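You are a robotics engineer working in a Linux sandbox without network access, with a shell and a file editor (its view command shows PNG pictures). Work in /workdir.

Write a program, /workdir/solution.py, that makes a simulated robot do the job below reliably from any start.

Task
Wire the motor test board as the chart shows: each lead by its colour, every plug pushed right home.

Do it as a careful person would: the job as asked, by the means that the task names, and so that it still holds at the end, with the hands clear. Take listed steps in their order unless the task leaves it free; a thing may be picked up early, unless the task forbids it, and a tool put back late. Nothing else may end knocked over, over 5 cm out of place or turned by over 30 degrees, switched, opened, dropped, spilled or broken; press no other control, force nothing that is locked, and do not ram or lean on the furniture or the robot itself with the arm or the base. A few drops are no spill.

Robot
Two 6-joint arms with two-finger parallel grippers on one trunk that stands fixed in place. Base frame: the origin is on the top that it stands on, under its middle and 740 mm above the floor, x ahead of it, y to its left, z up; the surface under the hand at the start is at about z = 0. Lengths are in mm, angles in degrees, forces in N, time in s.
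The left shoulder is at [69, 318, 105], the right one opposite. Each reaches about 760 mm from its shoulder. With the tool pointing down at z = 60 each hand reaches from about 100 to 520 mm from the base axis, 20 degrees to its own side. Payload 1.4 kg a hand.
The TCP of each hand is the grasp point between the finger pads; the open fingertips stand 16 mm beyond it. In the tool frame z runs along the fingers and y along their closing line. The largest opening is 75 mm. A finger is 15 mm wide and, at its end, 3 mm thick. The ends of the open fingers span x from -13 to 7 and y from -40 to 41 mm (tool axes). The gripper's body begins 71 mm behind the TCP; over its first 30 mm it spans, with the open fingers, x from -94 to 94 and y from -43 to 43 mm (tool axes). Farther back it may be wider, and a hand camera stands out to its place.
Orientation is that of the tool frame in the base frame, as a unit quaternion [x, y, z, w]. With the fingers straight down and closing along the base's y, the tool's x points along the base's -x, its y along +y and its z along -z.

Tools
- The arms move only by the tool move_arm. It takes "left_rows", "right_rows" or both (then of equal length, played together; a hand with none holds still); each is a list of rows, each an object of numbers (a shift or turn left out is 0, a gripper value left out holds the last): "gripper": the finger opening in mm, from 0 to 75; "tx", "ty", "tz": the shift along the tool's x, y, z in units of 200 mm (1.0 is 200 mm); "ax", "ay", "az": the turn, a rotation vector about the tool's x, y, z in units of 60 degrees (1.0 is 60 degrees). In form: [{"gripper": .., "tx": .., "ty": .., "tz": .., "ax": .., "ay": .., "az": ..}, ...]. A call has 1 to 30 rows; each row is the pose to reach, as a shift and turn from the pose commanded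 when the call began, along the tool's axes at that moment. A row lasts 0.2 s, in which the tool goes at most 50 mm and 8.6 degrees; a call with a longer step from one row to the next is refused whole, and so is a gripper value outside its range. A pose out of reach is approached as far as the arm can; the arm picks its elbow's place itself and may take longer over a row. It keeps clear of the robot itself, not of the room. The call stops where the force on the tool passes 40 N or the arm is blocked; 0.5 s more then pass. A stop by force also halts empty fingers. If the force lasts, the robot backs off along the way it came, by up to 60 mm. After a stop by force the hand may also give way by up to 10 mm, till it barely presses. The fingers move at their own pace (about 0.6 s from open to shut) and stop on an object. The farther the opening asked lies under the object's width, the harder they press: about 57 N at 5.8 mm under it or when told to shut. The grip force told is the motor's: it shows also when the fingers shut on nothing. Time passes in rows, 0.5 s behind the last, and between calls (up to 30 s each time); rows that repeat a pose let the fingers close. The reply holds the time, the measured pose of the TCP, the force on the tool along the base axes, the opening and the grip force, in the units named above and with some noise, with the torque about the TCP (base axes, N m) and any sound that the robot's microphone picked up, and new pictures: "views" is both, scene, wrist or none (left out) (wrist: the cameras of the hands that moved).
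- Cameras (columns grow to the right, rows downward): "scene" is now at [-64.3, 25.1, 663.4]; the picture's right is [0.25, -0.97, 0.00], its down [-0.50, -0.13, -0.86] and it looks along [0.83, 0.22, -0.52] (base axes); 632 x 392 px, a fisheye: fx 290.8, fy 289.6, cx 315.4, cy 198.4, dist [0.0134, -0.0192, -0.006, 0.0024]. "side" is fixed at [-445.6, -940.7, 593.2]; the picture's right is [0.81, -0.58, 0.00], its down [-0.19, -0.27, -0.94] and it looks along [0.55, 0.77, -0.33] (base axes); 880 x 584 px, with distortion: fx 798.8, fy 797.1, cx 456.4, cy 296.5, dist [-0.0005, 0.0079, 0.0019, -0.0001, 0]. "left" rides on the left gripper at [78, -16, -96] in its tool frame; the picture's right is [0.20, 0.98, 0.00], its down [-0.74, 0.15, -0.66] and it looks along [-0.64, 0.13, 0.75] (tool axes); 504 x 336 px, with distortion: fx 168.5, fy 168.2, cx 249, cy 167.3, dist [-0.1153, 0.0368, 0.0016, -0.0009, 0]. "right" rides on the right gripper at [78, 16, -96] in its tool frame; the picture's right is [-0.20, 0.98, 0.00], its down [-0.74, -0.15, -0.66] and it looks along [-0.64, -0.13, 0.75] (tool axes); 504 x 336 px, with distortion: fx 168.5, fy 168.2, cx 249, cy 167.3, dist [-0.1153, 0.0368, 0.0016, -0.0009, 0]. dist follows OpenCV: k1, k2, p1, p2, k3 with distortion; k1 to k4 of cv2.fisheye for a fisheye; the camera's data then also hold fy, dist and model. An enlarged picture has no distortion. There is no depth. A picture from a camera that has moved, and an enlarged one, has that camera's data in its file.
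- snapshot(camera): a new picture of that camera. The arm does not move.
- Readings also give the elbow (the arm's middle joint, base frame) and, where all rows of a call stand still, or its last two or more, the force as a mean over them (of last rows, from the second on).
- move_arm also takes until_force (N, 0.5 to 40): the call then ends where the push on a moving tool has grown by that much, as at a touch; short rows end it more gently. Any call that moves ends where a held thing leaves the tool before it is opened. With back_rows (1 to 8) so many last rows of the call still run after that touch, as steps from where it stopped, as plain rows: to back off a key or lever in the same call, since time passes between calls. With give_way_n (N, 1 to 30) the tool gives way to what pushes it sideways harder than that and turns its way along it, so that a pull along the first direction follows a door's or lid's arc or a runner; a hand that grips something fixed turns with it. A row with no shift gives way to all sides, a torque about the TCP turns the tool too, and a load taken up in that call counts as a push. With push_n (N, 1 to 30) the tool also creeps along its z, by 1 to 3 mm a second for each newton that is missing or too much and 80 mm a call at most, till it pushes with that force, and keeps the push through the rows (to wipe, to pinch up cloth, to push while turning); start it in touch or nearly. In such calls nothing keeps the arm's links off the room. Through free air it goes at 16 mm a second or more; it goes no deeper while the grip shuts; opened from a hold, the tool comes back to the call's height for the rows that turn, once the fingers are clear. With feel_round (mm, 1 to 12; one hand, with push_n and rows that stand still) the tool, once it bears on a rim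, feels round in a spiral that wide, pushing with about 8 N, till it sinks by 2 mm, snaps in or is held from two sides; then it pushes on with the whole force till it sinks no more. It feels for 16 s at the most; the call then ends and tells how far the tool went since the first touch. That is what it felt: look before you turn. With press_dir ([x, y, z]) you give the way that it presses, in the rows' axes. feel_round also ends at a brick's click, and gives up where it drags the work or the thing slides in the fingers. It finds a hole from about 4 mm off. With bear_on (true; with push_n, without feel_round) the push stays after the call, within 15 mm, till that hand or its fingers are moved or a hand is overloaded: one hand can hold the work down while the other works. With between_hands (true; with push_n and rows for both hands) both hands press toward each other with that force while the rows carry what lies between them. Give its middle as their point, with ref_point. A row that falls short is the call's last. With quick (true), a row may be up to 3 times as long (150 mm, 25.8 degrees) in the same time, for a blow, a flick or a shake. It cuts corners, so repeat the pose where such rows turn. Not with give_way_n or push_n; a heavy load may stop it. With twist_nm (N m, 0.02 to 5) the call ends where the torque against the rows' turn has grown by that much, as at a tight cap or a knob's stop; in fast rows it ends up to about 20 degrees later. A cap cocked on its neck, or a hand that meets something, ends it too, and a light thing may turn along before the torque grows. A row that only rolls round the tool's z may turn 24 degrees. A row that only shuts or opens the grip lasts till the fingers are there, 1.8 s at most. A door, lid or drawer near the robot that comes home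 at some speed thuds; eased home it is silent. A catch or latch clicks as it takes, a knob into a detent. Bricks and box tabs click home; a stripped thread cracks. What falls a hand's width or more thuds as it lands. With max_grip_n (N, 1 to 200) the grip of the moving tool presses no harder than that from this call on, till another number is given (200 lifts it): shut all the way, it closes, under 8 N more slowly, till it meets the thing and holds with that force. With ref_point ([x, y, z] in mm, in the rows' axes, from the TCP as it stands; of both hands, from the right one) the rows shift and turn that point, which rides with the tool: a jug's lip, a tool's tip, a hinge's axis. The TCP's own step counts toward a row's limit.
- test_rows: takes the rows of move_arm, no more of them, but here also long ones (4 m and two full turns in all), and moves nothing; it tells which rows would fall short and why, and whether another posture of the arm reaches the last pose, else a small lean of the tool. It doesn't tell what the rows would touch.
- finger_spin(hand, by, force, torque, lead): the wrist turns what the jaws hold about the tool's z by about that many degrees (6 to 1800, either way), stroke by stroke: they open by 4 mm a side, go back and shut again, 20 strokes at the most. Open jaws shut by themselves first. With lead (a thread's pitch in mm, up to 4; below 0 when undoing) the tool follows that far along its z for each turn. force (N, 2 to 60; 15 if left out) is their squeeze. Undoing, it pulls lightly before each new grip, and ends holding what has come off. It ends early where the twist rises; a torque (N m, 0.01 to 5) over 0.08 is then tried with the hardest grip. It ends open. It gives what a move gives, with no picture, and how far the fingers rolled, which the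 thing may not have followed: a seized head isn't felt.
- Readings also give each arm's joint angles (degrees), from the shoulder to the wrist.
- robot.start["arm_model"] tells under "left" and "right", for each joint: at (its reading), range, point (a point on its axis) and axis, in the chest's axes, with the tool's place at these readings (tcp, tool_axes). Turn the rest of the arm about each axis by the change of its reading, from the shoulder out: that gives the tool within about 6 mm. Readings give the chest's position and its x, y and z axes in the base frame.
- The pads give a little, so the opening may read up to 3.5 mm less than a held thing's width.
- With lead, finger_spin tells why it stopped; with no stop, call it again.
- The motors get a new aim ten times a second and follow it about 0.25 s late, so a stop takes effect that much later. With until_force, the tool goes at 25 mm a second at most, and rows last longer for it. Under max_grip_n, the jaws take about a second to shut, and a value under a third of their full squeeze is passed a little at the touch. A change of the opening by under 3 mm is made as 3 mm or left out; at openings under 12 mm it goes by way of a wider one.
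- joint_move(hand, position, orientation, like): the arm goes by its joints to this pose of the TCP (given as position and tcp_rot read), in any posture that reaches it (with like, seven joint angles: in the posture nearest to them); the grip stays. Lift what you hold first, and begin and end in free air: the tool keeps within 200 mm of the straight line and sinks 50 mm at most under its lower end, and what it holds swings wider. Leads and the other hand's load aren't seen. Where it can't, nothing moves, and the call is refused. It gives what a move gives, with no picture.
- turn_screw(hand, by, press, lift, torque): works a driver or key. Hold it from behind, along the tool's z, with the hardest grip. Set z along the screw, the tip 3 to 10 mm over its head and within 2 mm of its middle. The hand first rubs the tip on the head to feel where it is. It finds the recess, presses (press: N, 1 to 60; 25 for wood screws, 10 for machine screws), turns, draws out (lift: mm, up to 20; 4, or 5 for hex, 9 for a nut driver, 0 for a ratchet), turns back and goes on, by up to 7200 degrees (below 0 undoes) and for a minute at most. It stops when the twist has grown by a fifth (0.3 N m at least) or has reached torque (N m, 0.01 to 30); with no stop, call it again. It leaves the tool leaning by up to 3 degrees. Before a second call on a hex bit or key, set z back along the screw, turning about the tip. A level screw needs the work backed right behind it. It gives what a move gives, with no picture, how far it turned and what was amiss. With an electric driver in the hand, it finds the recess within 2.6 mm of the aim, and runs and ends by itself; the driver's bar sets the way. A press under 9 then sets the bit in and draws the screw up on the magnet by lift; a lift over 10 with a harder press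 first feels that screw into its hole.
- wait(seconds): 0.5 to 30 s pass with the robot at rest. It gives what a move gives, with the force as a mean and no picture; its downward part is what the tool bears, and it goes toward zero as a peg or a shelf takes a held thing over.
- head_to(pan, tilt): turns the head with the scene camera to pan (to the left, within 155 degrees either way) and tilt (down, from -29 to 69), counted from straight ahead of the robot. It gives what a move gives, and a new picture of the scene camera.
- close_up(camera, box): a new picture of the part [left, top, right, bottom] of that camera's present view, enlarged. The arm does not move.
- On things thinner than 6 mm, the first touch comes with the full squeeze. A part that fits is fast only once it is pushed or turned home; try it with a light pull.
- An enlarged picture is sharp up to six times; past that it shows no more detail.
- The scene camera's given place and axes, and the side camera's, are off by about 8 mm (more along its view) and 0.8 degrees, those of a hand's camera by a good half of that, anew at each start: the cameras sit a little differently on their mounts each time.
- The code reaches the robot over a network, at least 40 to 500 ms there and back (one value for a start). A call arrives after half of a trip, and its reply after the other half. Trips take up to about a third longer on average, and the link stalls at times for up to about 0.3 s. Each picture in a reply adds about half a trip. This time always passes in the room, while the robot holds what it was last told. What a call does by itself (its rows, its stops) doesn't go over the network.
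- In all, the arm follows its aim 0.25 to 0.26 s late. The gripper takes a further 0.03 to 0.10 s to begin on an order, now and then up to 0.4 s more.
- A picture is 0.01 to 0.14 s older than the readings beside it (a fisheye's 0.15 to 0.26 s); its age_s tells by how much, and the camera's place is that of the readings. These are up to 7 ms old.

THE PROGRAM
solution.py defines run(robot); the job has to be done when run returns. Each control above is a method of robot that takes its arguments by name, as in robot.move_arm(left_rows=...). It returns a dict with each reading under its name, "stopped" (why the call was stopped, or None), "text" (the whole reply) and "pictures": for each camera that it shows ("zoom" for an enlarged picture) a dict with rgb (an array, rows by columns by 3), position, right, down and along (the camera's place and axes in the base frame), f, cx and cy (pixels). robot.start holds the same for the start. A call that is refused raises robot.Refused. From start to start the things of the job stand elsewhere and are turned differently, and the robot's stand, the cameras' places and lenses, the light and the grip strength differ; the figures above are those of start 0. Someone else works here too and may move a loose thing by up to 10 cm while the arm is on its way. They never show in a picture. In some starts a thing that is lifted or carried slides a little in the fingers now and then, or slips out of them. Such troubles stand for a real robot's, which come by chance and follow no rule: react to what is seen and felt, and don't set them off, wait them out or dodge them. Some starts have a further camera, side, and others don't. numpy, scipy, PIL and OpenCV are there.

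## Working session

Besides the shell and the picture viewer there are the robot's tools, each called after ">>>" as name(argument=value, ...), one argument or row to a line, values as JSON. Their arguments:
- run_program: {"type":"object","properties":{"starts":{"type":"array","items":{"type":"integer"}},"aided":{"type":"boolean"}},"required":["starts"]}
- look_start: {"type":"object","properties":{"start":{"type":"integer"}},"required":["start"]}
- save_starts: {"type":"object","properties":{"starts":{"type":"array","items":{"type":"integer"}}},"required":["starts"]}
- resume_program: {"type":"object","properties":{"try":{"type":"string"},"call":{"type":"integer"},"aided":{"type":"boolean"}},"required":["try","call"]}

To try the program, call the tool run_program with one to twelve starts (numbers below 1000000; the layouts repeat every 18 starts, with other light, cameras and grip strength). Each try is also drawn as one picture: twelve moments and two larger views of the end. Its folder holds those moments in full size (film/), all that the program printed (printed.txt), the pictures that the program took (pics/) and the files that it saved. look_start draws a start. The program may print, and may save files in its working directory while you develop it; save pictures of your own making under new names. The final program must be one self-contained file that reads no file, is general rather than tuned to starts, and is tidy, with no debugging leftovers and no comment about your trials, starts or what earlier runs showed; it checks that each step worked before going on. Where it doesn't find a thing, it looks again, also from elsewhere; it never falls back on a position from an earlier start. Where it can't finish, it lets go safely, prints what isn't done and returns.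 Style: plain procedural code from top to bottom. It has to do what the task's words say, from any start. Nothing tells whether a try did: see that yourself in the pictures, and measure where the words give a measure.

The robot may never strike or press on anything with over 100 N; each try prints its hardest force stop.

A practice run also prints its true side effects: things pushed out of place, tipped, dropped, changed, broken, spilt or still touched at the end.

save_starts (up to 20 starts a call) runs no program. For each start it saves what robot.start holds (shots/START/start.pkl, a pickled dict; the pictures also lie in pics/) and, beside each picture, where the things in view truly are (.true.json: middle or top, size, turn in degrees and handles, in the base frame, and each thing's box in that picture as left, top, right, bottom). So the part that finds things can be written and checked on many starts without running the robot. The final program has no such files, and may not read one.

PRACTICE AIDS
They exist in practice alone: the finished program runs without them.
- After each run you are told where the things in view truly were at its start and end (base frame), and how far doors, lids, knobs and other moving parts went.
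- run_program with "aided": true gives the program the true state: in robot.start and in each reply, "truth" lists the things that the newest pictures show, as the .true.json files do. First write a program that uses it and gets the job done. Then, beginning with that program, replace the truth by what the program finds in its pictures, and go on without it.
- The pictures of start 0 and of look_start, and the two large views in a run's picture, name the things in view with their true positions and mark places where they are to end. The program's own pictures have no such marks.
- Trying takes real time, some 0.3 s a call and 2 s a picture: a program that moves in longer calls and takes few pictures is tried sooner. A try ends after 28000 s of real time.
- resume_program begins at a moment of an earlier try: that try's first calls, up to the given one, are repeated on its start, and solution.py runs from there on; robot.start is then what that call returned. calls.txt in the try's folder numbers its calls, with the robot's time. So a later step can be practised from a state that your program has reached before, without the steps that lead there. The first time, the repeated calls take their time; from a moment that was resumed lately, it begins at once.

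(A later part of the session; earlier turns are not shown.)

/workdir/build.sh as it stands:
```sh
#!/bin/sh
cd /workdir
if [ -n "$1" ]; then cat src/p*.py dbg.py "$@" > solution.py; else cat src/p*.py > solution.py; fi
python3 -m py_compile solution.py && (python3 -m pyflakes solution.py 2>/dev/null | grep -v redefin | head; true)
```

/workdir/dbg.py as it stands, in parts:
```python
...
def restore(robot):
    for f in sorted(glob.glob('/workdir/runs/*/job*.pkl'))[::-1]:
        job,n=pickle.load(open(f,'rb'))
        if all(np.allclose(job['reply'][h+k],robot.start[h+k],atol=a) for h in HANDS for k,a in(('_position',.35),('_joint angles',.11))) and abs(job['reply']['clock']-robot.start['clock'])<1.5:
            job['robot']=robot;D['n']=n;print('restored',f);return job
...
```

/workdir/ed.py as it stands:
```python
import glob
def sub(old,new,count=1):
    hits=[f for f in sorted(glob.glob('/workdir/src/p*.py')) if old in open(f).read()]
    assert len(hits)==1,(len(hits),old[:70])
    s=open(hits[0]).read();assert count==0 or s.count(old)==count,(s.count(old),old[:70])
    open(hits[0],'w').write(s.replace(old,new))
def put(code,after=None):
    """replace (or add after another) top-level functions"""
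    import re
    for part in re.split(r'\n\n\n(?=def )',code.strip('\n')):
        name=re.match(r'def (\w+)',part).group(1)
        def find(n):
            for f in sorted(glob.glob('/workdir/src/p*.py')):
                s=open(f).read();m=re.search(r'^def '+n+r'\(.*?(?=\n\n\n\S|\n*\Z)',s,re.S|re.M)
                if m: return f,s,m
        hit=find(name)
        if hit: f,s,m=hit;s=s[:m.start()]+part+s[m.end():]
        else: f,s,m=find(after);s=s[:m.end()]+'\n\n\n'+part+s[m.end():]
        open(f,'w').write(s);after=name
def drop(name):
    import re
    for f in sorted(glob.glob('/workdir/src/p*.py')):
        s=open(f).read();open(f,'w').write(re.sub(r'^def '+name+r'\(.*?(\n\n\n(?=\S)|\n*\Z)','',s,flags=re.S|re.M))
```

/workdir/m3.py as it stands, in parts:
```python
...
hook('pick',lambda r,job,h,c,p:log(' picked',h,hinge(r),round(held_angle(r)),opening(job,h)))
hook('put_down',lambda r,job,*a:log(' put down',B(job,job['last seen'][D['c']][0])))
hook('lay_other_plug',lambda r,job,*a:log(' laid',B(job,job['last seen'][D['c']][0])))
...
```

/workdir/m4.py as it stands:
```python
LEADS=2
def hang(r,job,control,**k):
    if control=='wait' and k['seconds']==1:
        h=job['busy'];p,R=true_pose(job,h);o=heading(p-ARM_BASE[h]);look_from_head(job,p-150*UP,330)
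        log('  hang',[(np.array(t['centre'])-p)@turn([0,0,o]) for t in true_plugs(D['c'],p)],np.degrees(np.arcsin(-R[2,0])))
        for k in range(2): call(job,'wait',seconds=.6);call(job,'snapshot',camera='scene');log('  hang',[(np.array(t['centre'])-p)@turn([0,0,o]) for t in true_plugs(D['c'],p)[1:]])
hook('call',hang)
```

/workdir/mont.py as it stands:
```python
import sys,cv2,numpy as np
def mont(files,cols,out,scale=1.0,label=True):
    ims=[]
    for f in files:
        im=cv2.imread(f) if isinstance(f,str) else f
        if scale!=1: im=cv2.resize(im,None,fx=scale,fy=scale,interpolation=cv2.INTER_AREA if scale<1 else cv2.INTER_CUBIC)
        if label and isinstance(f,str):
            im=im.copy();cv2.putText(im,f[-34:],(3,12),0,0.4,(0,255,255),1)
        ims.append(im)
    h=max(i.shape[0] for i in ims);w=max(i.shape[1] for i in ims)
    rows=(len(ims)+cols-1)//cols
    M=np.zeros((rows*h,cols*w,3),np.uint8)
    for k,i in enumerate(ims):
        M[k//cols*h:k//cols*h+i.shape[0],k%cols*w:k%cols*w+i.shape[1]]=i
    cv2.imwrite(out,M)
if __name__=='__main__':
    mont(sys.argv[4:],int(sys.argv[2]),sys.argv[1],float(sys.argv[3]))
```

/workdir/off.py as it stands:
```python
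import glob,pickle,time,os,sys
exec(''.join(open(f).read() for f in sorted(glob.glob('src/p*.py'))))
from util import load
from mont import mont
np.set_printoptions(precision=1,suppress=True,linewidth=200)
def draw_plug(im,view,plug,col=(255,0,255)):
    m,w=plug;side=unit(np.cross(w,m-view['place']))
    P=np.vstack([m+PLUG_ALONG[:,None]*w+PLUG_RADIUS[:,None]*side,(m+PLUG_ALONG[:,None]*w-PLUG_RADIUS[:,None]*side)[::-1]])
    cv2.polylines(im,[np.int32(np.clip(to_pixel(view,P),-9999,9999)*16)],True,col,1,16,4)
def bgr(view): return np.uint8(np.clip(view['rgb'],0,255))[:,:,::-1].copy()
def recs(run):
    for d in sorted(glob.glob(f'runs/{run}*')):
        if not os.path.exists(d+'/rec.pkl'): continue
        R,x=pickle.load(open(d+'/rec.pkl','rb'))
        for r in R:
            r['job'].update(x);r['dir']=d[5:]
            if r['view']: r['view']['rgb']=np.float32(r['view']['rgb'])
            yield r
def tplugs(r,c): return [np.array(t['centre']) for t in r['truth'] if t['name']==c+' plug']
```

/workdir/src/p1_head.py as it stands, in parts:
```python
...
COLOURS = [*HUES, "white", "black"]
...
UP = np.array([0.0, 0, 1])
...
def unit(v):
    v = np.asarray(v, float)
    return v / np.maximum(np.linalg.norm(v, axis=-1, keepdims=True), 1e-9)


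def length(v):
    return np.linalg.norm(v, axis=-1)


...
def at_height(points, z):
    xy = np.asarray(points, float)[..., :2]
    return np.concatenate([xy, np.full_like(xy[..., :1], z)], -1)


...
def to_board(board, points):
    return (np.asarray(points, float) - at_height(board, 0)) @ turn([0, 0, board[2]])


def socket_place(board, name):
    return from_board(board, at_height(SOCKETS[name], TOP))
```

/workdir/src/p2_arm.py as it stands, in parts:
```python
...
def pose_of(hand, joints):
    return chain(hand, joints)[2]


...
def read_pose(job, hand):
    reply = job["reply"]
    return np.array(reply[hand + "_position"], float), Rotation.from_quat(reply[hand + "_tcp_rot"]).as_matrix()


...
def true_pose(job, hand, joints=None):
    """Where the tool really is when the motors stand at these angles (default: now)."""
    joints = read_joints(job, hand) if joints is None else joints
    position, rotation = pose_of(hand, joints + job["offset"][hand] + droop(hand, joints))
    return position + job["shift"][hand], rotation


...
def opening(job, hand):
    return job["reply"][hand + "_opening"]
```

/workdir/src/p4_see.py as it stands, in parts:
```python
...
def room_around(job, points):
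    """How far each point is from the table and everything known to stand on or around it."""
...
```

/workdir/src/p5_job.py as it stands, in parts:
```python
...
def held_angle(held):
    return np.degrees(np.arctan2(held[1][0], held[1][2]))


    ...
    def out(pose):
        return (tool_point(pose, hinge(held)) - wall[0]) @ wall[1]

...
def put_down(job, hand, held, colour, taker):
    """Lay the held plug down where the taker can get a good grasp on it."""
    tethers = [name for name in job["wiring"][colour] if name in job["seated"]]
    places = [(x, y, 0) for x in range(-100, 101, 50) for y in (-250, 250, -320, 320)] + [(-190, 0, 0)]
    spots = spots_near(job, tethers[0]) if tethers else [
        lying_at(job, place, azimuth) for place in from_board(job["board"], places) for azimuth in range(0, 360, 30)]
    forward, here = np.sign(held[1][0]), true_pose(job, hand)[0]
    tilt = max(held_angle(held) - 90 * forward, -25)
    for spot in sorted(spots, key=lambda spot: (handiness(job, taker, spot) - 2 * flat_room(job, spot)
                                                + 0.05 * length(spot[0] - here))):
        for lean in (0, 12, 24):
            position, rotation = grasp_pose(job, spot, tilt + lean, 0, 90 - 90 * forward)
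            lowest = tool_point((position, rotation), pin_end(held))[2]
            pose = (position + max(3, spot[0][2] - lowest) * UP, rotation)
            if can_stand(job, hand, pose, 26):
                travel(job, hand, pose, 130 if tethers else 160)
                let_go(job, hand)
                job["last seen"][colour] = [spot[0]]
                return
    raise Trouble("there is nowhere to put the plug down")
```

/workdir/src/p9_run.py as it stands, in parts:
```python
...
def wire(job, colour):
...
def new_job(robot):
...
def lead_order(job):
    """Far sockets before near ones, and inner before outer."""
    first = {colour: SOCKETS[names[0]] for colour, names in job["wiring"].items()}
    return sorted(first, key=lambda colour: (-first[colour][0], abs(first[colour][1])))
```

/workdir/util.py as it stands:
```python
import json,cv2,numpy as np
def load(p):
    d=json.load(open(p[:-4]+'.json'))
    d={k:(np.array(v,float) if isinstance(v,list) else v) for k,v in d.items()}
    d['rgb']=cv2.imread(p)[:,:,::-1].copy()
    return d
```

>>> run_program(
  starts=[0,2,6,9],
  aided=true,
)

```text
start 0: the program ran to its end; ended at 112 s after 80 calls; force stops 0; side effects: patch yellow b is still touched; picture: runs/023_start0/film.png
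truly, at the start (base frame, mm): red lead middle [134.0, 759.0, 3.0]; red plug middle [107.0, 679.0, 6.0], turned -5.0 degrees; red plug middle [149.0, 676.0, 6.0], turned 176.0 degrees; black lead middle [316.0, 774.0, 3.0]; black plug middle [285.0, 695.0, 6.0], turned -7.0 degrees; black plug middle [327.0, 690.0, 6.0], turned 174.0 degrees; blue lead middle [493.0, 672.0, 3.0]; blue plug middle [467.0, 592.0, 6.0], turned -4.0 degrees; blue plug middle [509.0, 589.0, 6.0], turned 177.0 degrees; yellow lead middle [424.0, 684.0, 3.0]; yellow plug middle [394.0, 605.0, 6.0], turned -8.0 degrees; yellow plug middle [435.0, 600.0, 6.0], turned 174.0 degrees; green lead middle [449.0, -236.0, 3.0]; green plug middle [414.0, -159.0, 6.0], turned -170.0 degrees; green plug middle [455.0, -152.0, 6.0], turned 10.0 degrees; white lead middle [531.0, -347.0, 3.0]
truly, at the end (base frame, mm): red lead middle [134.0, 759.0, 3.0]; red plug middle [107.0, 679.0, 6.0], turned -5.0 degrees; red plug middle [149.0, 676.0, 6.0], turned 176.0 degrees; black lead middle [316.0, 774.0, 3.0]; black plug middle [285.0, 695.0, 6.0], turned -7.0 degrees; black plug middle [327.0, 690.0, 6.0], turned 174.0 degrees; blue lead middle [493.0, 672.0, 3.0]; blue plug middle [467.0, 592.0, 6.0], turned -4.0 degrees; blue plug middle [509.0, 589.0, 6.0], turned 177.0 degrees; yellow lead middle [427.0, 682.0, 18.0]; yellow plug middle [391.0, 606.0, 6.0], turned 173.0 degrees; yellow plug middle [435.0, 598.0, 48.0], turned -15.0 degrees; green lead middle [449.0, -236.0, 3.0]; green plug middle [414.0, -159.0, 6.0], turned -170.0 degrees; green plug middle [455.0, -152.0, 6.0], turned 10.0 degrees; white lead middle [531.0, -347.0, 3.0]
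   faults += 0.1 * sum(room_around(job, position - hanging * UP) < 70 for position, _ in across)
                    ~~~^^^^^^^^^^^^^^^^^^^^^^^^^^^^^^^^^^^^^^^^^^^^^^^^^^^^^^^^^^^^^^^^^^^^^^^^^^
  File "solution.py", line 796, in <genexpr>
    faults += 0.1 * sum(room_around(job, position - hanging * UP) < 70 for position, _ in across)
                        ~~~~~~~~~~~^^^^^^^^^^^^^^^^^^^^^^^^^^^^^^
  File "solution.py", line 730, in room_around
    gaps.append(points[..., 2] - ndimage.map_coordinates(job["heaps"], cells, order=1))
                                 ~~~~~~~~~~~~~~~~~~~~~~~^^^^^^^^^^^^^^^^^^^^^^^^^^^^^^
    raise RuntimeError('input and output rank must be > 0')
RuntimeError: input and output rank must be > 0

start 2: the program ran to its end; ended at 123 s after 89 calls; force stops 0; side effects: patch yellow a is still touched; picture: runs/023_start2/film.png
truly, at the start (base frame, mm): red lead middle [209.0, 579.0, 3.0]; red plug middle [214.0, 494.0, 6.0], turned 17.0 degrees; red plug middle [254.0, 507.0, 6.0], turned -162.0 degrees; black lead middle [293.0, 634.0, 3.0]; black plug middle [293.0, 549.0, 6.0], turned 14.0 degrees; black plug middle [333.0, 560.0, 6.0], turned -165.0 degrees; blue lead middle [470.0, 516.0, 3.0]; blue plug middle [445.0, 435.0, 6.0], turned -3.0 degrees; blue plug middle [487.0, 433.0, 6.0], turned 178.0 degrees; yellow lead middle [586.0, 600.0, 3.0]; yellow plug middle [531.0, 535.0, 6.0], turned -27.0 degrees; yellow plug middle [569.0, 517.0, 6.0], turned 154.0 degrees; green lead middle [472.0, -463.0, 3.0]; green plug middle [425.0, -393.0, 6.0], turned -160.0 degrees; green plug middle [465.0, -379.0, 6.0], turned 19.0 degrees; white lead middle [625.0, -414.0, 3.0]
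truly, at the end (base frame, mm): red lead middle [209.0, 579.0, 3.0]; red plug middle [214.0, 494.0, 6.0], turned 17.0 degrees; red plug middle [254.0, 507.0, 6.0], turned -162.0 degrees; black lead middle [293.0, 634.0, 3.0]; black plug middle [293.0, 549.0, 6.0], turned 14.0 degrees; black plug middle [333.0, 560.0, 6.0], turned -165.0 degrees; blue lead middle [470.0, 516.0, 3.0]; blue plug middle [445.0, 435.0, 6.0], turned -3.0 degrees; blue plug middle [487.0, 433.0, 6.0], turned 178.0 degrees; yellow lead middle [578.0, 598.0, 15.0]; yellow plug middle [522.0, 530.0, 38.0], turned 160.0 degrees; yellow plug middle [571.0, 516.0, 6.0], turned -26.0 degrees; green lead middle [472.0, -463.0, 3.0]; green plug middle [425.0, -393.0, 6.0], turned -160.0 degrees; green plug middle [465.0, -379.0, 6.0], turned 19.0 degrees; white lead middle [625.0, -414.0, 3.0]
   faults += 0.1 * sum(room_around(job, position - hanging * UP) < 70 for position, _ in across)
                    ~~~^^^^^^^^^^^^^^^^^^^^^^^^^^^^^^^^^^^^^^^^^^^^^^^^^^^^^^^^^^^^^^^^^^^^^^^^^^
  File "solution.py", line 796, in <genexpr>
    faults += 0.1 * sum(room_around(job, position - hanging * UP) < 70 for position, _ in across)
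                        ~~~~~~~~~~~^^^^^^^^^^^^^^^^^^^^^^^^^^^^^^
  File "solution.py", line 730, in room_around
    gaps.append(points[..., 2] - ndimage.map_coordinates(job["heaps"], cells, order=1))
                                 ~~~~~~~~~~~~~~~~~~~~~~~^^^^^^^^^^^^^^^^^^^^^^^^^^^^^^
    raise RuntimeError('input and output rank must be > 0')
RuntimeError: input and output rank must be > 0

start 6: the program ran to its end; ended at 132 s after 82 calls; force stops 0; side effects: patch yellow a is still touched; picture: runs/023_start6/film.png
truly, at the start (base frame, mm): red lead middle [220.0, 514.0, 3.0]; red plug middle [183.0, 438.0, 6.0], turned -13.0 degrees; red plug middle [224.0, 430.0, 6.0], turned 168.0 degrees; black lead middle [384.0, 409.0, 3.0]; black plug middle [357.0, 329.0, 6.0], turned -5.0 degrees; black plug middle [399.0, 325.0, 6.0], turned 176.0 degrees; blue lead middle [464.0, 413.0, 3.0]; blue plug middle [458.0, 338.0, 6.0], turned -7.0 degrees; blue plug middle [500.0, 333.0, 6.0], turned 173.0 degrees; yellow lead middle [485.0, 550.0, 3.0]; yellow plug middle [451.0, 473.0, 6.0], turned 97.0 degrees; yellow plug middle [493.0, 466.0, 6.0], turned 172.0 degrees; green lead middle [435.0, -514.0, 3.0]; green plug middle [408.0, -434.0, 6.0], turned -175.0 degrees; green plug middle [450.0, -430.0, 6.0], turned 4.0 degrees; white lead middle [602.0, -539.0, 3.0]
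truly, at the end (base frame, mm): red lead middle [220.0, 514.0, 3.0]; red plug middle [183.0, 438.0, 6.0], turned -13.0 degrees; red plug middle [224.0, 430.0, 6.0], turned 168.0 degrees; black lead middle [384.0, 409.0, 3.0]; black plug middle [357.0, 329.0, 6.0], turned -5.0 degrees; black plug middle [399.0, 325.0, 6.0], turned 176.0 degrees; blue lead middle [464.0, 413.0, 3.0]; blue plug middle [458.0, 338.0, 6.0], turned -7.0 degrees; blue plug middle [500.0, 333.0, 6.0], turned 173.0 degrees; yellow lead middle [484.0, 549.0, 19.0]; yellow plug middle [453.0, 473.0, 50.0], turned 179.0 degrees; yellow plug middle [495.0, 466.0, 6.0], turned -9.0 degrees; green lead middle [435.0, -514.0, 3.0]; green plug middle [408.0, -434.0, 6.0], turned -175.0 degrees; green plug middle [450.0, -430.0, 6.0], turned 4.0 degrees; white lead middle [602.0, -539.0, 3.0]
   faults += 0.1 * sum(room_around(job, position - hanging * UP) < 70 for position, _ in across)
                    ~~~^^^^^^^^^^^^^^^^^^^^^^^^^^^^^^^^^^^^^^^^^^^^^^^^^^^^^^^^^^^^^^^^^^^^^^^^^^
  File "solution.py", line 796, in <genexpr>
    faults += 0.1 * sum(room_around(job, position - hanging * UP) < 70 for position, _ in across)
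                        ~~~~~~~~~~~^^^^^^^^^^^^^^^^^^^^^^^^^^^^^^
  File "solution.py", line 730, in room_around
    gaps.append(points[..., 2] - ndimage.map_coordinates(job["heaps"], cells, order=1))
                                 ~~~~~~~~~~~~~~~~~~~~~~~^^^^^^^^^^^^^^^^^^^^^^^^^^^^^^
    raise RuntimeError('input and output rank must be > 0')
RuntimeError: input and output rank must be > 0

start 9: the program ran to its end; ended at 119 s after 82 calls; force stops 0; side effects: patch yellow a is still touched; picture: runs/023_start9/film.png
truly, at the start (base frame, mm): red lead middle [155.0, 516.0, 3.0]; red plug middle [153.0, 432.0, 6.0], turned 12.0 degrees; red plug middle [194.0, 441.0, 6.0], turned -167.0 degrees; black lead middle [312.0, 469.0, 3.0]; black plug middle [271.0, 395.0, 6.0], turned -15.0 degrees; black plug middle [312.0, 385.0, 6.0], turned 166.0 degrees; blue lead middle [490.0, 428.0, 3.0]; blue plug middle [466.0, 347.0, 6.0], turned -3.0 degrees; blue plug middle [508.0, 345.0, 6.0], turned 178.0 degrees; yellow lead middle [505.0, 489.0, 4.0]; yellow plug middle [482.0, 407.0, 6.0], turned -7.0 degrees; yellow plug middle [523.0, 406.0, 6.0], turned -2.0 degrees; green lead middle [454.0, -535.0, 3.0]; green plug middle [434.0, -453.0, 6.0], turned -180.0 degrees; green plug middle [476.0, -453.0, 6.0], turned -1.0 degrees; white lead middle [568.0, -617.0, 3.0]
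truly, at the end (base frame, mm): red lead middle [155.0, 516.0, 3.0]; red plug middle [153.0, 432.0, 6.0], turned 12.0 degrees; red plug middle [194.0, 441.0, 6.0], turned -167.0 degrees; black lead middle [312.0, 469.0, 3.0]; black plug middle [271.0, 395.0, 6.0], turned -15.0 degrees; black plug middle [312.0, 385.0, 6.0], turned 166.0 degrees; blue lead middle [490.0, 428.0, 3.0]; blue plug middle [466.0, 347.0, 6.0], turned -3.0 degrees; blue plug middle [508.0, 345.0, 6.0], turned 178.0 degrees; yellow lead middle [506.0, 490.0, 19.0]; yellow plug middle [482.0, 411.0, 47.0], turned -7.0 degrees; yellow plug middle [525.0, 406.0, 6.0], turned -2.0 degrees; green lead middle [454.0, -535.0, 3.0]; green plug middle [434.0, -453.0, 6.0], turned -180.0 degrees; green plug middle [476.0, -453.0, 6.0], turned -1.0 degrees; white lead middle [568.0, -617.0, 3.0]
   faults += 0.1 * sum(room_around(job, position - hanging * UP) < 70 for position, _ in across)
                    ~~~^^^^^^^^^^^^^^^^^^^^^^^^^^^^^^^^^^^^^^^^^^^^^^^^^^^^^^^^^^^^^^^^^^^^^^^^^^
  File "solution.py", line 796, in <genexpr>
    faults += 0.1 * sum(room_around(job, position - hanging * UP) < 70 for position, _ in across)
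                        ~~~~~~~~~~~^^^^^^^^^^^^^^^^^^^^^^^^^^^^^^
  File "solution.py", line 730, in room_around
    gaps.append(points[..., 2] - ndimage.map_coordinates(job["heaps"], cells, order=1))
                                 ~~~~~~~~~~~~~~~~~~~~~~~^^^^^^^^^^^^^^^^^^^^^^^^^^^^^^
    raise RuntimeError('input and output rank must be > 0')
RuntimeError: input and output rank must be > 0
```

```bash
cd /workdir && python3 - <<'E'
from ed import *
sub("0.1 * sum(room_around(job, position - hanging * UP) < 70 for position, _ in across)","0.1 * (room_around(job, np.array([each[0] for each in across]) - hanging * UP) < 70).sum()")
E
cat > mock.py <<'E'
# kinematic smoke test: python3 mock.py [run prefix]
import sys,io,os
exec(open('off.py').read())
class Mock:
    class Refused(Exception): pass
    def __init__(s,job): s.job=job;s.r=dict(job['reply']);s.start=s.r;s.n=0;s.bad=0
    def rep(s,**k): s.n+=1;return dict(s.r,stopped=None,**{'text':''}|k)
    def put(s,h,p,R):
        s.r[h+'_position']=p;s.r[h+'_tcp_rot']=Rotation.from_matrix(R).as_quat()
    def move_arm(s,left_rows=None,right_rows=None,**k):
        h='left' if left_rows else 'right';rows=left_rows or right_rows;s.r['clock']+=.2*len(rows)+.7
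        s.put(h,*pose_of(h,s.job['command'][h]))
        if 'gripper' in rows[0]: s.r[h+'_opening']=max(10.5,rows[0]['gripper'])
        return s.rep(text='heard: snap')
    def joint_move(s,hand,position,orientation,like): s.put(hand,position,Rotation.from_quat(orientation).as_matrix());return s.rep()
    def wait(s,**k): return s.rep()
    def head_to(s,**k): return s.rep(pictures=s.job['whole'])
    def close_up(s,camera,box): return s.rep(pictures={'zoom':s.job['whole'][camera]})
_find,_fit,_put,_lay,_pick=find_plugs,fit_held,put_down,lay_other_plug,pick
def find_plugs(job,view,c,near,rad):
    _find(job,view,c,near,min(rad,60));return [(p,1) for p in W[c] if length(p[0]-near)<rad+100]
def fit_held(v,held,*a): _fit(v,held,*a);return held,.5
def put_down(job,h,held,c,t):
    _put(job,h,held,c,t);p=job['last seen'][c][0];W[c]=[(p,unit(at_height(true_pose(job,h)[1]@held[1],0)))];out.append(f'put{to_board(job["board"],p)[:2].astype(int)}')
def lay_other_plug(job,h,held,c,s):
    _lay(job,h,held,c,s);p=job['last seen'][c][0];W[c]=[(p,unit(at_height(p-socket_place(job['board'],s[0]),0)))];out.append(f'lay{to_board(job["board"],p)[:2].astype(int)}')
def pick(job,h,c,p):
    held=_pick(job,h,c,p);out.append(f'{h[0]}{held_angle(held):.0f}');return held
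for d in sorted(glob.glob('runs/'+sys.argv[1]+'*')):
    job,_=pickle.load(open(min(glob.glob(d+'/job*.pkl'),key=lambda f:int(f.split('job')[1][:-4])),'rb'))
    job['robot']=Mock(job);job['robot'].start=dict(job['reply'],pictures=job['whole'])
    for k,v in new_job(job['robot']).items(): job.setdefault(k,v)
    import json
    T=sum((json.load(open(f))['things'] for f in glob.glob(f"shots/{int(d.split('start')[1])%18}/pics/*scene.true.json")),[]);W={}
    for c in COLOURS:
        l=[np.array(t['centre']) for t in T if t['name']==c+' lead'][0];P=[np.array(t['centre']) for t in T if t['name']==c+' plug'] or [l+[0,82,3]]
        W[c]=[(p,unit(at_height(np.mean(P,0)-l,0))) for p in P]
    t0=time.time();out=[]
    for c in lead_order(job): out.append('| '+c);wire(job,c)
    print(d[5:],job['board'],len(job['seated']),round(job['reply']['clock']),f'cpu {time.time()-t0:.0f}',*out)
E
OMP_NUM_THREADS=1 python3 mock.py 023
```

```text
023_start0 [323.2 202.6  -0.1] 12 1074 cpu 11 | yellow l93 lay[-78  24] l63 | green r66 put[ -99 -320] l66 lay[   8 -142] l75 | blue l94 lay[ 14 243] l65 | white r66 put[ -99 -320] l66 lay[  14 -244] l66 | black l93 lay[-179  -12] l72 | red l83 lay[-190  -24] l63
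white lead: there is nowhere to put the plug down
white lead: there is nowhere to put the plug down
white lead: there is nowhere to put the plug down
white lead: there is nowhere to put the plug down
white lead: there is nowhere to put the plug down
white lead: there is nowhere to put the plug down
white lead: there is nowhere to put the plug down
023_start2 [310.1  48.8  -5.7] 10 971 cpu 18 | yellow l103 lay[-13 140] l73 | green r70 lay[  28 -140] l76 | blue l70 lay[ 19 248] l65 | white r-38 r-38 r-38 r-38 r-38 r-38 r-38 | black l80 lay[-178   19] l74 | red l64 lay[-221   85] l63
023_start6 [325.  -68.4   0.9] 12 907 cpu 10 | yellow l84 lay[  9 143] r76 | green r75 lay[   6 -140] r73 | blue l66 lay[ 16 245] l69 | white r-46 put[ 100 -250] r66 lay[  12 -242] r64 | black l65 lay[-176  -34] l76 | red l63 lay[-194    3] l66
023_start9 [333.6 -10.5  -1.2] 12 944 cpu 10 | yellow l80 lay[-63  21] l75 | green r75 lay[  10 -144] r73 | blue l66 lay[ 11 241] l69 | white r-99 put[  99 -320] r66 lay[   0 -230] r64 | black l64 lay[-181  -70] l76 | red l73 lay[-177  -16] l65
```

```bash
cd /workdir && python3 - <<'E'
from ed import *
sub("tilt = max(held_angle(held) - 90 * forward, -25)","tilt = np.clip(held_angle(held) - 90 * forward, -25, 35)")
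sub("for lean in (0, 12, 24):","for lean in (0, 12, -12, 24):")
E
./build.sh m3.py m4.py
```

```text
(no output)
```

>>> run_program(
  starts=[0,2,6,9],
  aided=true,
)

```text
start 0: the program ran to its end; ended at 1413 s after 1167 calls; force stops 1, the hardest at 40 N; side effects: none; picture: runs/024_start0/film.png
truly, at the start (base frame, mm): red lead middle [134.0, 759.0, 3.0]; red plug middle [107.0, 679.0, 6.0], turned -5.0 degrees; red plug middle [149.0, 676.0, 6.0], turned 176.0 degrees; black lead middle [316.0, 774.0, 3.0]; black plug middle [285.0, 695.0, 6.0], turned -7.0 degrees; black plug middle [327.0, 690.0, 6.0], turned 174.0 degrees; blue lead middle [493.0, 672.0, 3.0]; blue plug middle [467.0, 592.0, 6.0], turned -4.0 degrees; blue plug middle [509.0, 589.0, 6.0], turned 177.0 degrees; yellow lead middle [424.0, 684.0, 3.0]; yellow plug middle [394.0, 605.0, 6.0], turned -8.0 degrees; yellow plug middle [435.0, 600.0, 6.0], turned 174.0 degrees; green lead middle [449.0, -236.0, 3.0]; green plug middle [414.0, -159.0, 6.0], turned -170.0 degrees; green plug middle [455.0, -152.0, 6.0], turned 10.0 degrees; white lead middle [531.0, -347.0, 3.0]
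truly, at the end (base frame, mm): red lead middle [134.0, 759.0, 3.0]; red plug middle [107.0, 679.0, 6.0], turned -5.0 degrees; red plug middle [149.0, 676.0, 6.0], turned 176.0 degrees; black lead middle [316.0, 774.0, 3.0]; black plug middle [285.0, 695.0, 6.0], turned -7.0 degrees; black plug middle [327.0, 690.0, 6.0], turned 174.0 degrees; blue lead middle [493.0, 672.0, 3.0]; blue plug middle [467.0, 592.0, 6.0], turned -4.0 degrees; blue plug middle [509.0, 589.0, 6.0], turned 177.0 degrees; yellow lead middle [392.0, 452.0, 4.0]; yellow plug middle [312.0, 396.0, 6.0], turned -79.0 degrees; yellow plug middle [370.0, 451.0, 6.0], turned 33.0 degrees; green lead middle [371.0, 108.0, 24.0]; green plug middle [247.0, 58.0, 17.0], turned 104.0 degrees; green plug middle [397.0, 176.0, 26.0], turned -125.0 degrees; white lead middle [531.0, -347.0, 3.0]
he hardest at 40 N', 'stopped in row 2 (left hand): the held thing left the tool; the commanded pose is now the measured one']
green lead: stopped in row 2 (left hand): the held thing left the tool; the commanded pose is now the measured one
   >> 1123 move_arm ['stops so far: 1, the hardest at 40 N']
   >> 1124 move_arm ['stops so far: 1, the hardest at 40 N']
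   >> 1125 move_arm ['stops so far: 1, the hardest at 40 N']
   >> 1126 wait ['stops so far: 1, the hardest at 40 N']
   >> 1127 move_arm ['stops so far: 1, the hardest at 40 N']
   >> 1130 move_arm ['stops so far: 1, the hardest at 40 N']
   >> 1132 move_arm ['stops so far: 1, the hardest at 40 N']
   >> 1133 move_arm ['stops so far: 1, the hardest at 40 N']
   >> 1134 move_arm ['stops so far: 1, the hardest at 40 N']
green lead: the fingers did not close on the plug alone
   >> 1135 move_arm ['stops so far: 1, the hardest at 40 N']
   >> 1136 move_arm ['stops so far: 1, the hardest at 40 N']
   >> 1137 move_arm ['stops so far: 1, the hardest at 40 N']
   >> 1138 wait ['stops so far: 1, the hardest at 40 N']
   >> 1139 move_arm ['stops so far: 1, the hardest at 40 N']
   >> 1142 move_arm ['stops so far: 1, the hardest at 40 N']
   >> 1144 move_arm ['stops so far: 1, the hardest at 40 N']
   >> 1145 move_arm ['stops so far: 1, the hardest at 40 N']
   >> 1146 move_arm ['stops so far: 1, the hardest at 40 N']
   >> 1147 move_arm ['stops so far: 1, the hardest at 40 N']
green lead: the fingers did not close on the plug alone
   >> 1148 move_arm ['stops so far: 1, the hardest at 40 N']
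   >> 1149 move_arm ['stops so far: 1, the hardest at 40 N']
   >> 1150 move_arm ['stops so far: 1, the hardest at 40 N']
   >> 1151 wait ['stops so far: 1, the hardest at 40 N']
   >> 1152 move_arm ['stops so far: 1, the hardest at 40 N']
   >> 1155 move_arm ['stops so far: 1, the hardest at 40 N']
   >> 1157 move_arm ['stops so far: 1, the hardest at 40 N']
   >> 1158 move_arm ['stops so far: 1, the hardest at 40 N']
   >> 1159 move_arm ['stops so far: 1, the hardest at 40 N']
   >> 1160 move_arm ['stops so far: 1, the hardest at 40 N']
   >> 1161 move_arm ['stops so far: 1, the hardest at 40 N']
green lead: the fingers did not close on the plug alone
   >> 1162 move_arm ['stops so far: 1, the hardest at 40 N']
   >> 1163 move_arm ['stops so far: 1, the hardest at 40 N']
   >> 1164 move_arm ['stops so far: 1, the hardest at 40 N']
   >> 1165 move_arm ['stops so far: 1, the hardest at 40 N']
[1167 t1413 r2125] 0 seated

start 2: the program ran to its end; ended at 631 s after 492 calls; force stops 0; side effects: none; picture: runs/024_start2/film.png
truly, at the start (base frame, mm): red lead middle [209.0, 579.0, 3.0]; red plug middle [214.0, 494.0, 6.0], turned 17.0 degrees; red plug middle [254.0, 507.0, 6.0], turned -162.0 degrees; black lead middle [293.0, 634.0, 3.0]; black plug middle [293.0, 549.0, 6.0], turned 14.0 degrees; black plug middle [333.0, 560.0, 6.0], turned -165.0 degrees; blue lead middle [470.0, 516.0, 3.0]; blue plug middle [445.0, 435.0, 6.0], turned -3.0 degrees; blue plug middle [487.0, 433.0, 6.0], turned 178.0 degrees; yellow lead middle [586.0, 600.0, 3.0]; yellow plug middle [531.0, 535.0, 6.0], turned -27.0 degrees; yellow plug middle [569.0, 517.0, 6.0], turned 154.0 degrees; green lead middle [472.0, -463.0, 3.0]; green plug middle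 [425.0, -393.0, 6.0], turned -160.0 degrees; green plug middle [465.0, -379.0, 6.0], turned 19.0 degrees; white lead middle [625.0, -414.0, 3.0]
truly, at the end (base frame, mm): red lead middle [209.0, 579.0, 3.0]; red plug middle [214.0, 494.0, 6.0], turned 17.0 degrees; red plug middle [254.0, 507.0, 6.0], turned -162.0 degrees; black lead middle [293.0, 634.0, 3.0]; black plug middle [293.0, 549.0, 6.0], turned 14.0 degrees; black plug middle [333.0, 560.0, 6.0], turned -165.0 degrees; blue lead middle [470.0, 516.0, 3.0]; blue plug middle [445.0, 435.0, 6.0], turned -3.0 degrees; blue plug middle [487.0, 433.0, 6.0], turned 178.0 degrees; yellow lead middle [439.0, 20.0, 68.0]; yellow plug middle [446.0, 26.0, 46.0], turned 142.0 degrees; yellow plug middle [372.0, 23.0, 44.0], turned -109.0 degrees; green lead middle [463.0, -48.0, 51.0]; green plug middle [440.0, -50.0, 45.0], turned 35.0 degrees; green plug middle [392.0, -115.0, 20.0], turned -23.0 degrees; white lead middle [625.0, -414.0, 3.0]
yellow lead: the plug is not where it seemed to be
yellow lead: the plug is not where it seemed to be
yellow lead: the fingers did not close on the plug alone
yellow lead: the fingers did not close on the plug alone
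   >> 262 move_arm ['heard: snap']
   >> 323 move_arm ['heard: snap']
   >> 384 move_arm ['heard: snap']
green lead: the fingers did not close on the plug alone
green lead: the fingers did not close on the plug alone
green lead: the fingers did not close on the plug alone
green lead: the fingers did not close on the plug alone
green lead: the fingers did not close on the plug alone
green lead: the fingers did not close on the plug alone
[492 t631 r810] 3 seated

start 6: the program ran to its end; ended at 1342 s after 929 calls; force stops 0; side effects: none; picture: runs/024_start6/film.png
truly, at the start (base frame, mm): red lead middle [220.0, 514.0, 3.0]; red plug middle [183.0, 438.0, 6.0], turned -13.0 degrees; red plug middle [224.0, 430.0, 6.0], turned 168.0 degrees; black lead middle [384.0, 409.0, 3.0]; black plug middle [357.0, 329.0, 6.0], turned -5.0 degrees; black plug middle [399.0, 325.0, 6.0], turned 176.0 degrees; blue lead middle [464.0, 413.0, 3.0]; blue plug middle [458.0, 338.0, 6.0], turned -7.0 degrees; blue plug middle [500.0, 333.0, 6.0], turned 173.0 degrees; yellow lead middle [485.0, 550.0, 3.0]; yellow plug middle [451.0, 473.0, 6.0], turned 97.0 degrees; yellow plug middle [493.0, 466.0, 6.0], turned 172.0 degrees; green lead middle [435.0, -514.0, 3.0]; green plug middle [408.0, -434.0, 6.0], turned -175.0 degrees; green plug middle [450.0, -430.0, 6.0], turned 4.0 degrees; white lead middle [602.0, -539.0, 3.0]
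truly, at the end (base frame, mm): red lead middle [220.0, 514.0, 3.0]; red plug middle [183.0, 438.0, 6.0], turned -13.0 degrees; red plug middle [224.0, 430.0, 6.0], turned 168.0 degrees; black lead middle [384.0, 409.0, 3.0]; black plug middle [357.0, 329.0, 6.0], turned -5.0 degrees; black plug middle [399.0, 325.0, 6.0], turned 176.0 degrees; blue lead middle [464.0, 413.0, 3.0]; blue plug middle [458.0, 338.0, 6.0], turned -7.0 degrees; blue plug middle [500.0, 333.0, 6.0], turned 173.0 degrees; yellow lead middle [388.0, -265.0, 10.0]; yellow plug middle [407.0, -306.0, 7.0], turned -48.0 degrees; yellow plug middle [396.0, -175.0, 17.0], turned 110.0 degrees; green lead middle [428.0, -110.0, 59.0]; green plug middle [366.0, -92.0, 44.0], turned 101.0 degrees; green plug middle [440.0, -101.0, 44.0], turned 8.0 degrees; white lead middle [602.0, -539.0, 3.0]
yellow lead: the plug does not swing
yellow lead: the plug does not swing
yellow lead: the plug does not go into socket B
yellow lead: the plug has slipped in the fingers
yellow lead: the plug has slipped in the fingers
yellow lead: the plug has slipped in the fingers
yellow lead: the plug does not go into socket B
green lead: the plug does not go into socket C
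   >> 880 move_arm ['heard: snap']
   >> 922 move_arm ['heard: snap']
[929 t1341 r1849] 2 seated

start 9: the program ran to its end; ended at 1143 s after 899 calls; force stops 0; side effects: none; picture: runs/024_start9/film.png
truly, at the start (base frame, mm): red lead middle [155.0, 516.0, 3.0]; red plug middle [153.0, 432.0, 6.0], turned 12.0 degrees; red plug middle [194.0, 441.0, 6.0], turned -167.0 degrees; black lead middle [312.0, 469.0, 3.0]; black plug middle [271.0, 395.0, 6.0], turned -15.0 degrees; black plug middle [312.0, 385.0, 6.0], turned 166.0 degrees; blue lead middle [490.0, 428.0, 3.0]; blue plug middle [466.0, 347.0, 6.0], turned -3.0 degrees; blue plug middle [508.0, 345.0, 6.0], turned 178.0 degrees; yellow lead middle [505.0, 489.0, 4.0]; yellow plug middle [482.0, 407.0, 6.0], turned -7.0 degrees; yellow plug middle [523.0, 406.0, 6.0], turned -2.0 degrees; green lead middle [454.0, -535.0, 3.0]; green plug middle [434.0, -453.0, 6.0], turned -180.0 degrees; green plug middle [476.0, -453.0, 6.0], turned -1.0 degrees; white lead middle [568.0, -617.0, 3.0]
truly, at the end (base frame, mm): red lead middle [155.0, 516.0, 3.0]; red plug middle [153.0, 432.0, 6.0], turned 12.0 degrees; red plug middle [194.0, 441.0, 6.0], turned -167.0 degrees; black lead middle [312.0, 469.0, 3.0]; black plug middle [271.0, 395.0, 6.0], turned -15.0 degrees; black plug middle [312.0, 385.0, 6.0], turned 166.0 degrees; blue lead middle [490.0, 428.0, 3.0]; blue plug middle [466.0, 347.0, 6.0], turned -3.0 degrees; blue plug middle [508.0, 345.0, 6.0], turned 178.0 degrees; yellow lead middle [405.0, 52.0, 44.0]; yellow plug middle [310.0, 13.0, 21.0], turned 178.0 degrees; yellow plug middle [457.0, 24.0, 44.0], turned -13.0 degrees; green lead middle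 [476.0, -66.0, 62.0]; green plug middle [417.0, -66.0, 21.0], turned 179.0 degrees; green plug middle [456.0, -52.0, 44.0], turned 10.0 degrees; white lead middle [568.0, -617.0, 3.0]
yellow lead: the plug does not swing
yellow lead: the plug does not swing
yellow lead: the plug does not swing
yellow lead: the plug does not swing
   >> 499 move_arm ['heard: snap']
yellow lead: the fingers did not close on the plug alone
yellow lead: the fingers did not close on the plug alone
green lead: the plug does not swing
   >> 685 move_arm ['heard: snap']
green lead: no loose green plug is in sight
green lead: the plug has slipped in the fingers
green lead: the plug is not where it seemed to be
green lead: no loose green plug is in sight
green lead: the plug is not where it seemed to be
[899 t1143 r1580] 2 seated
```

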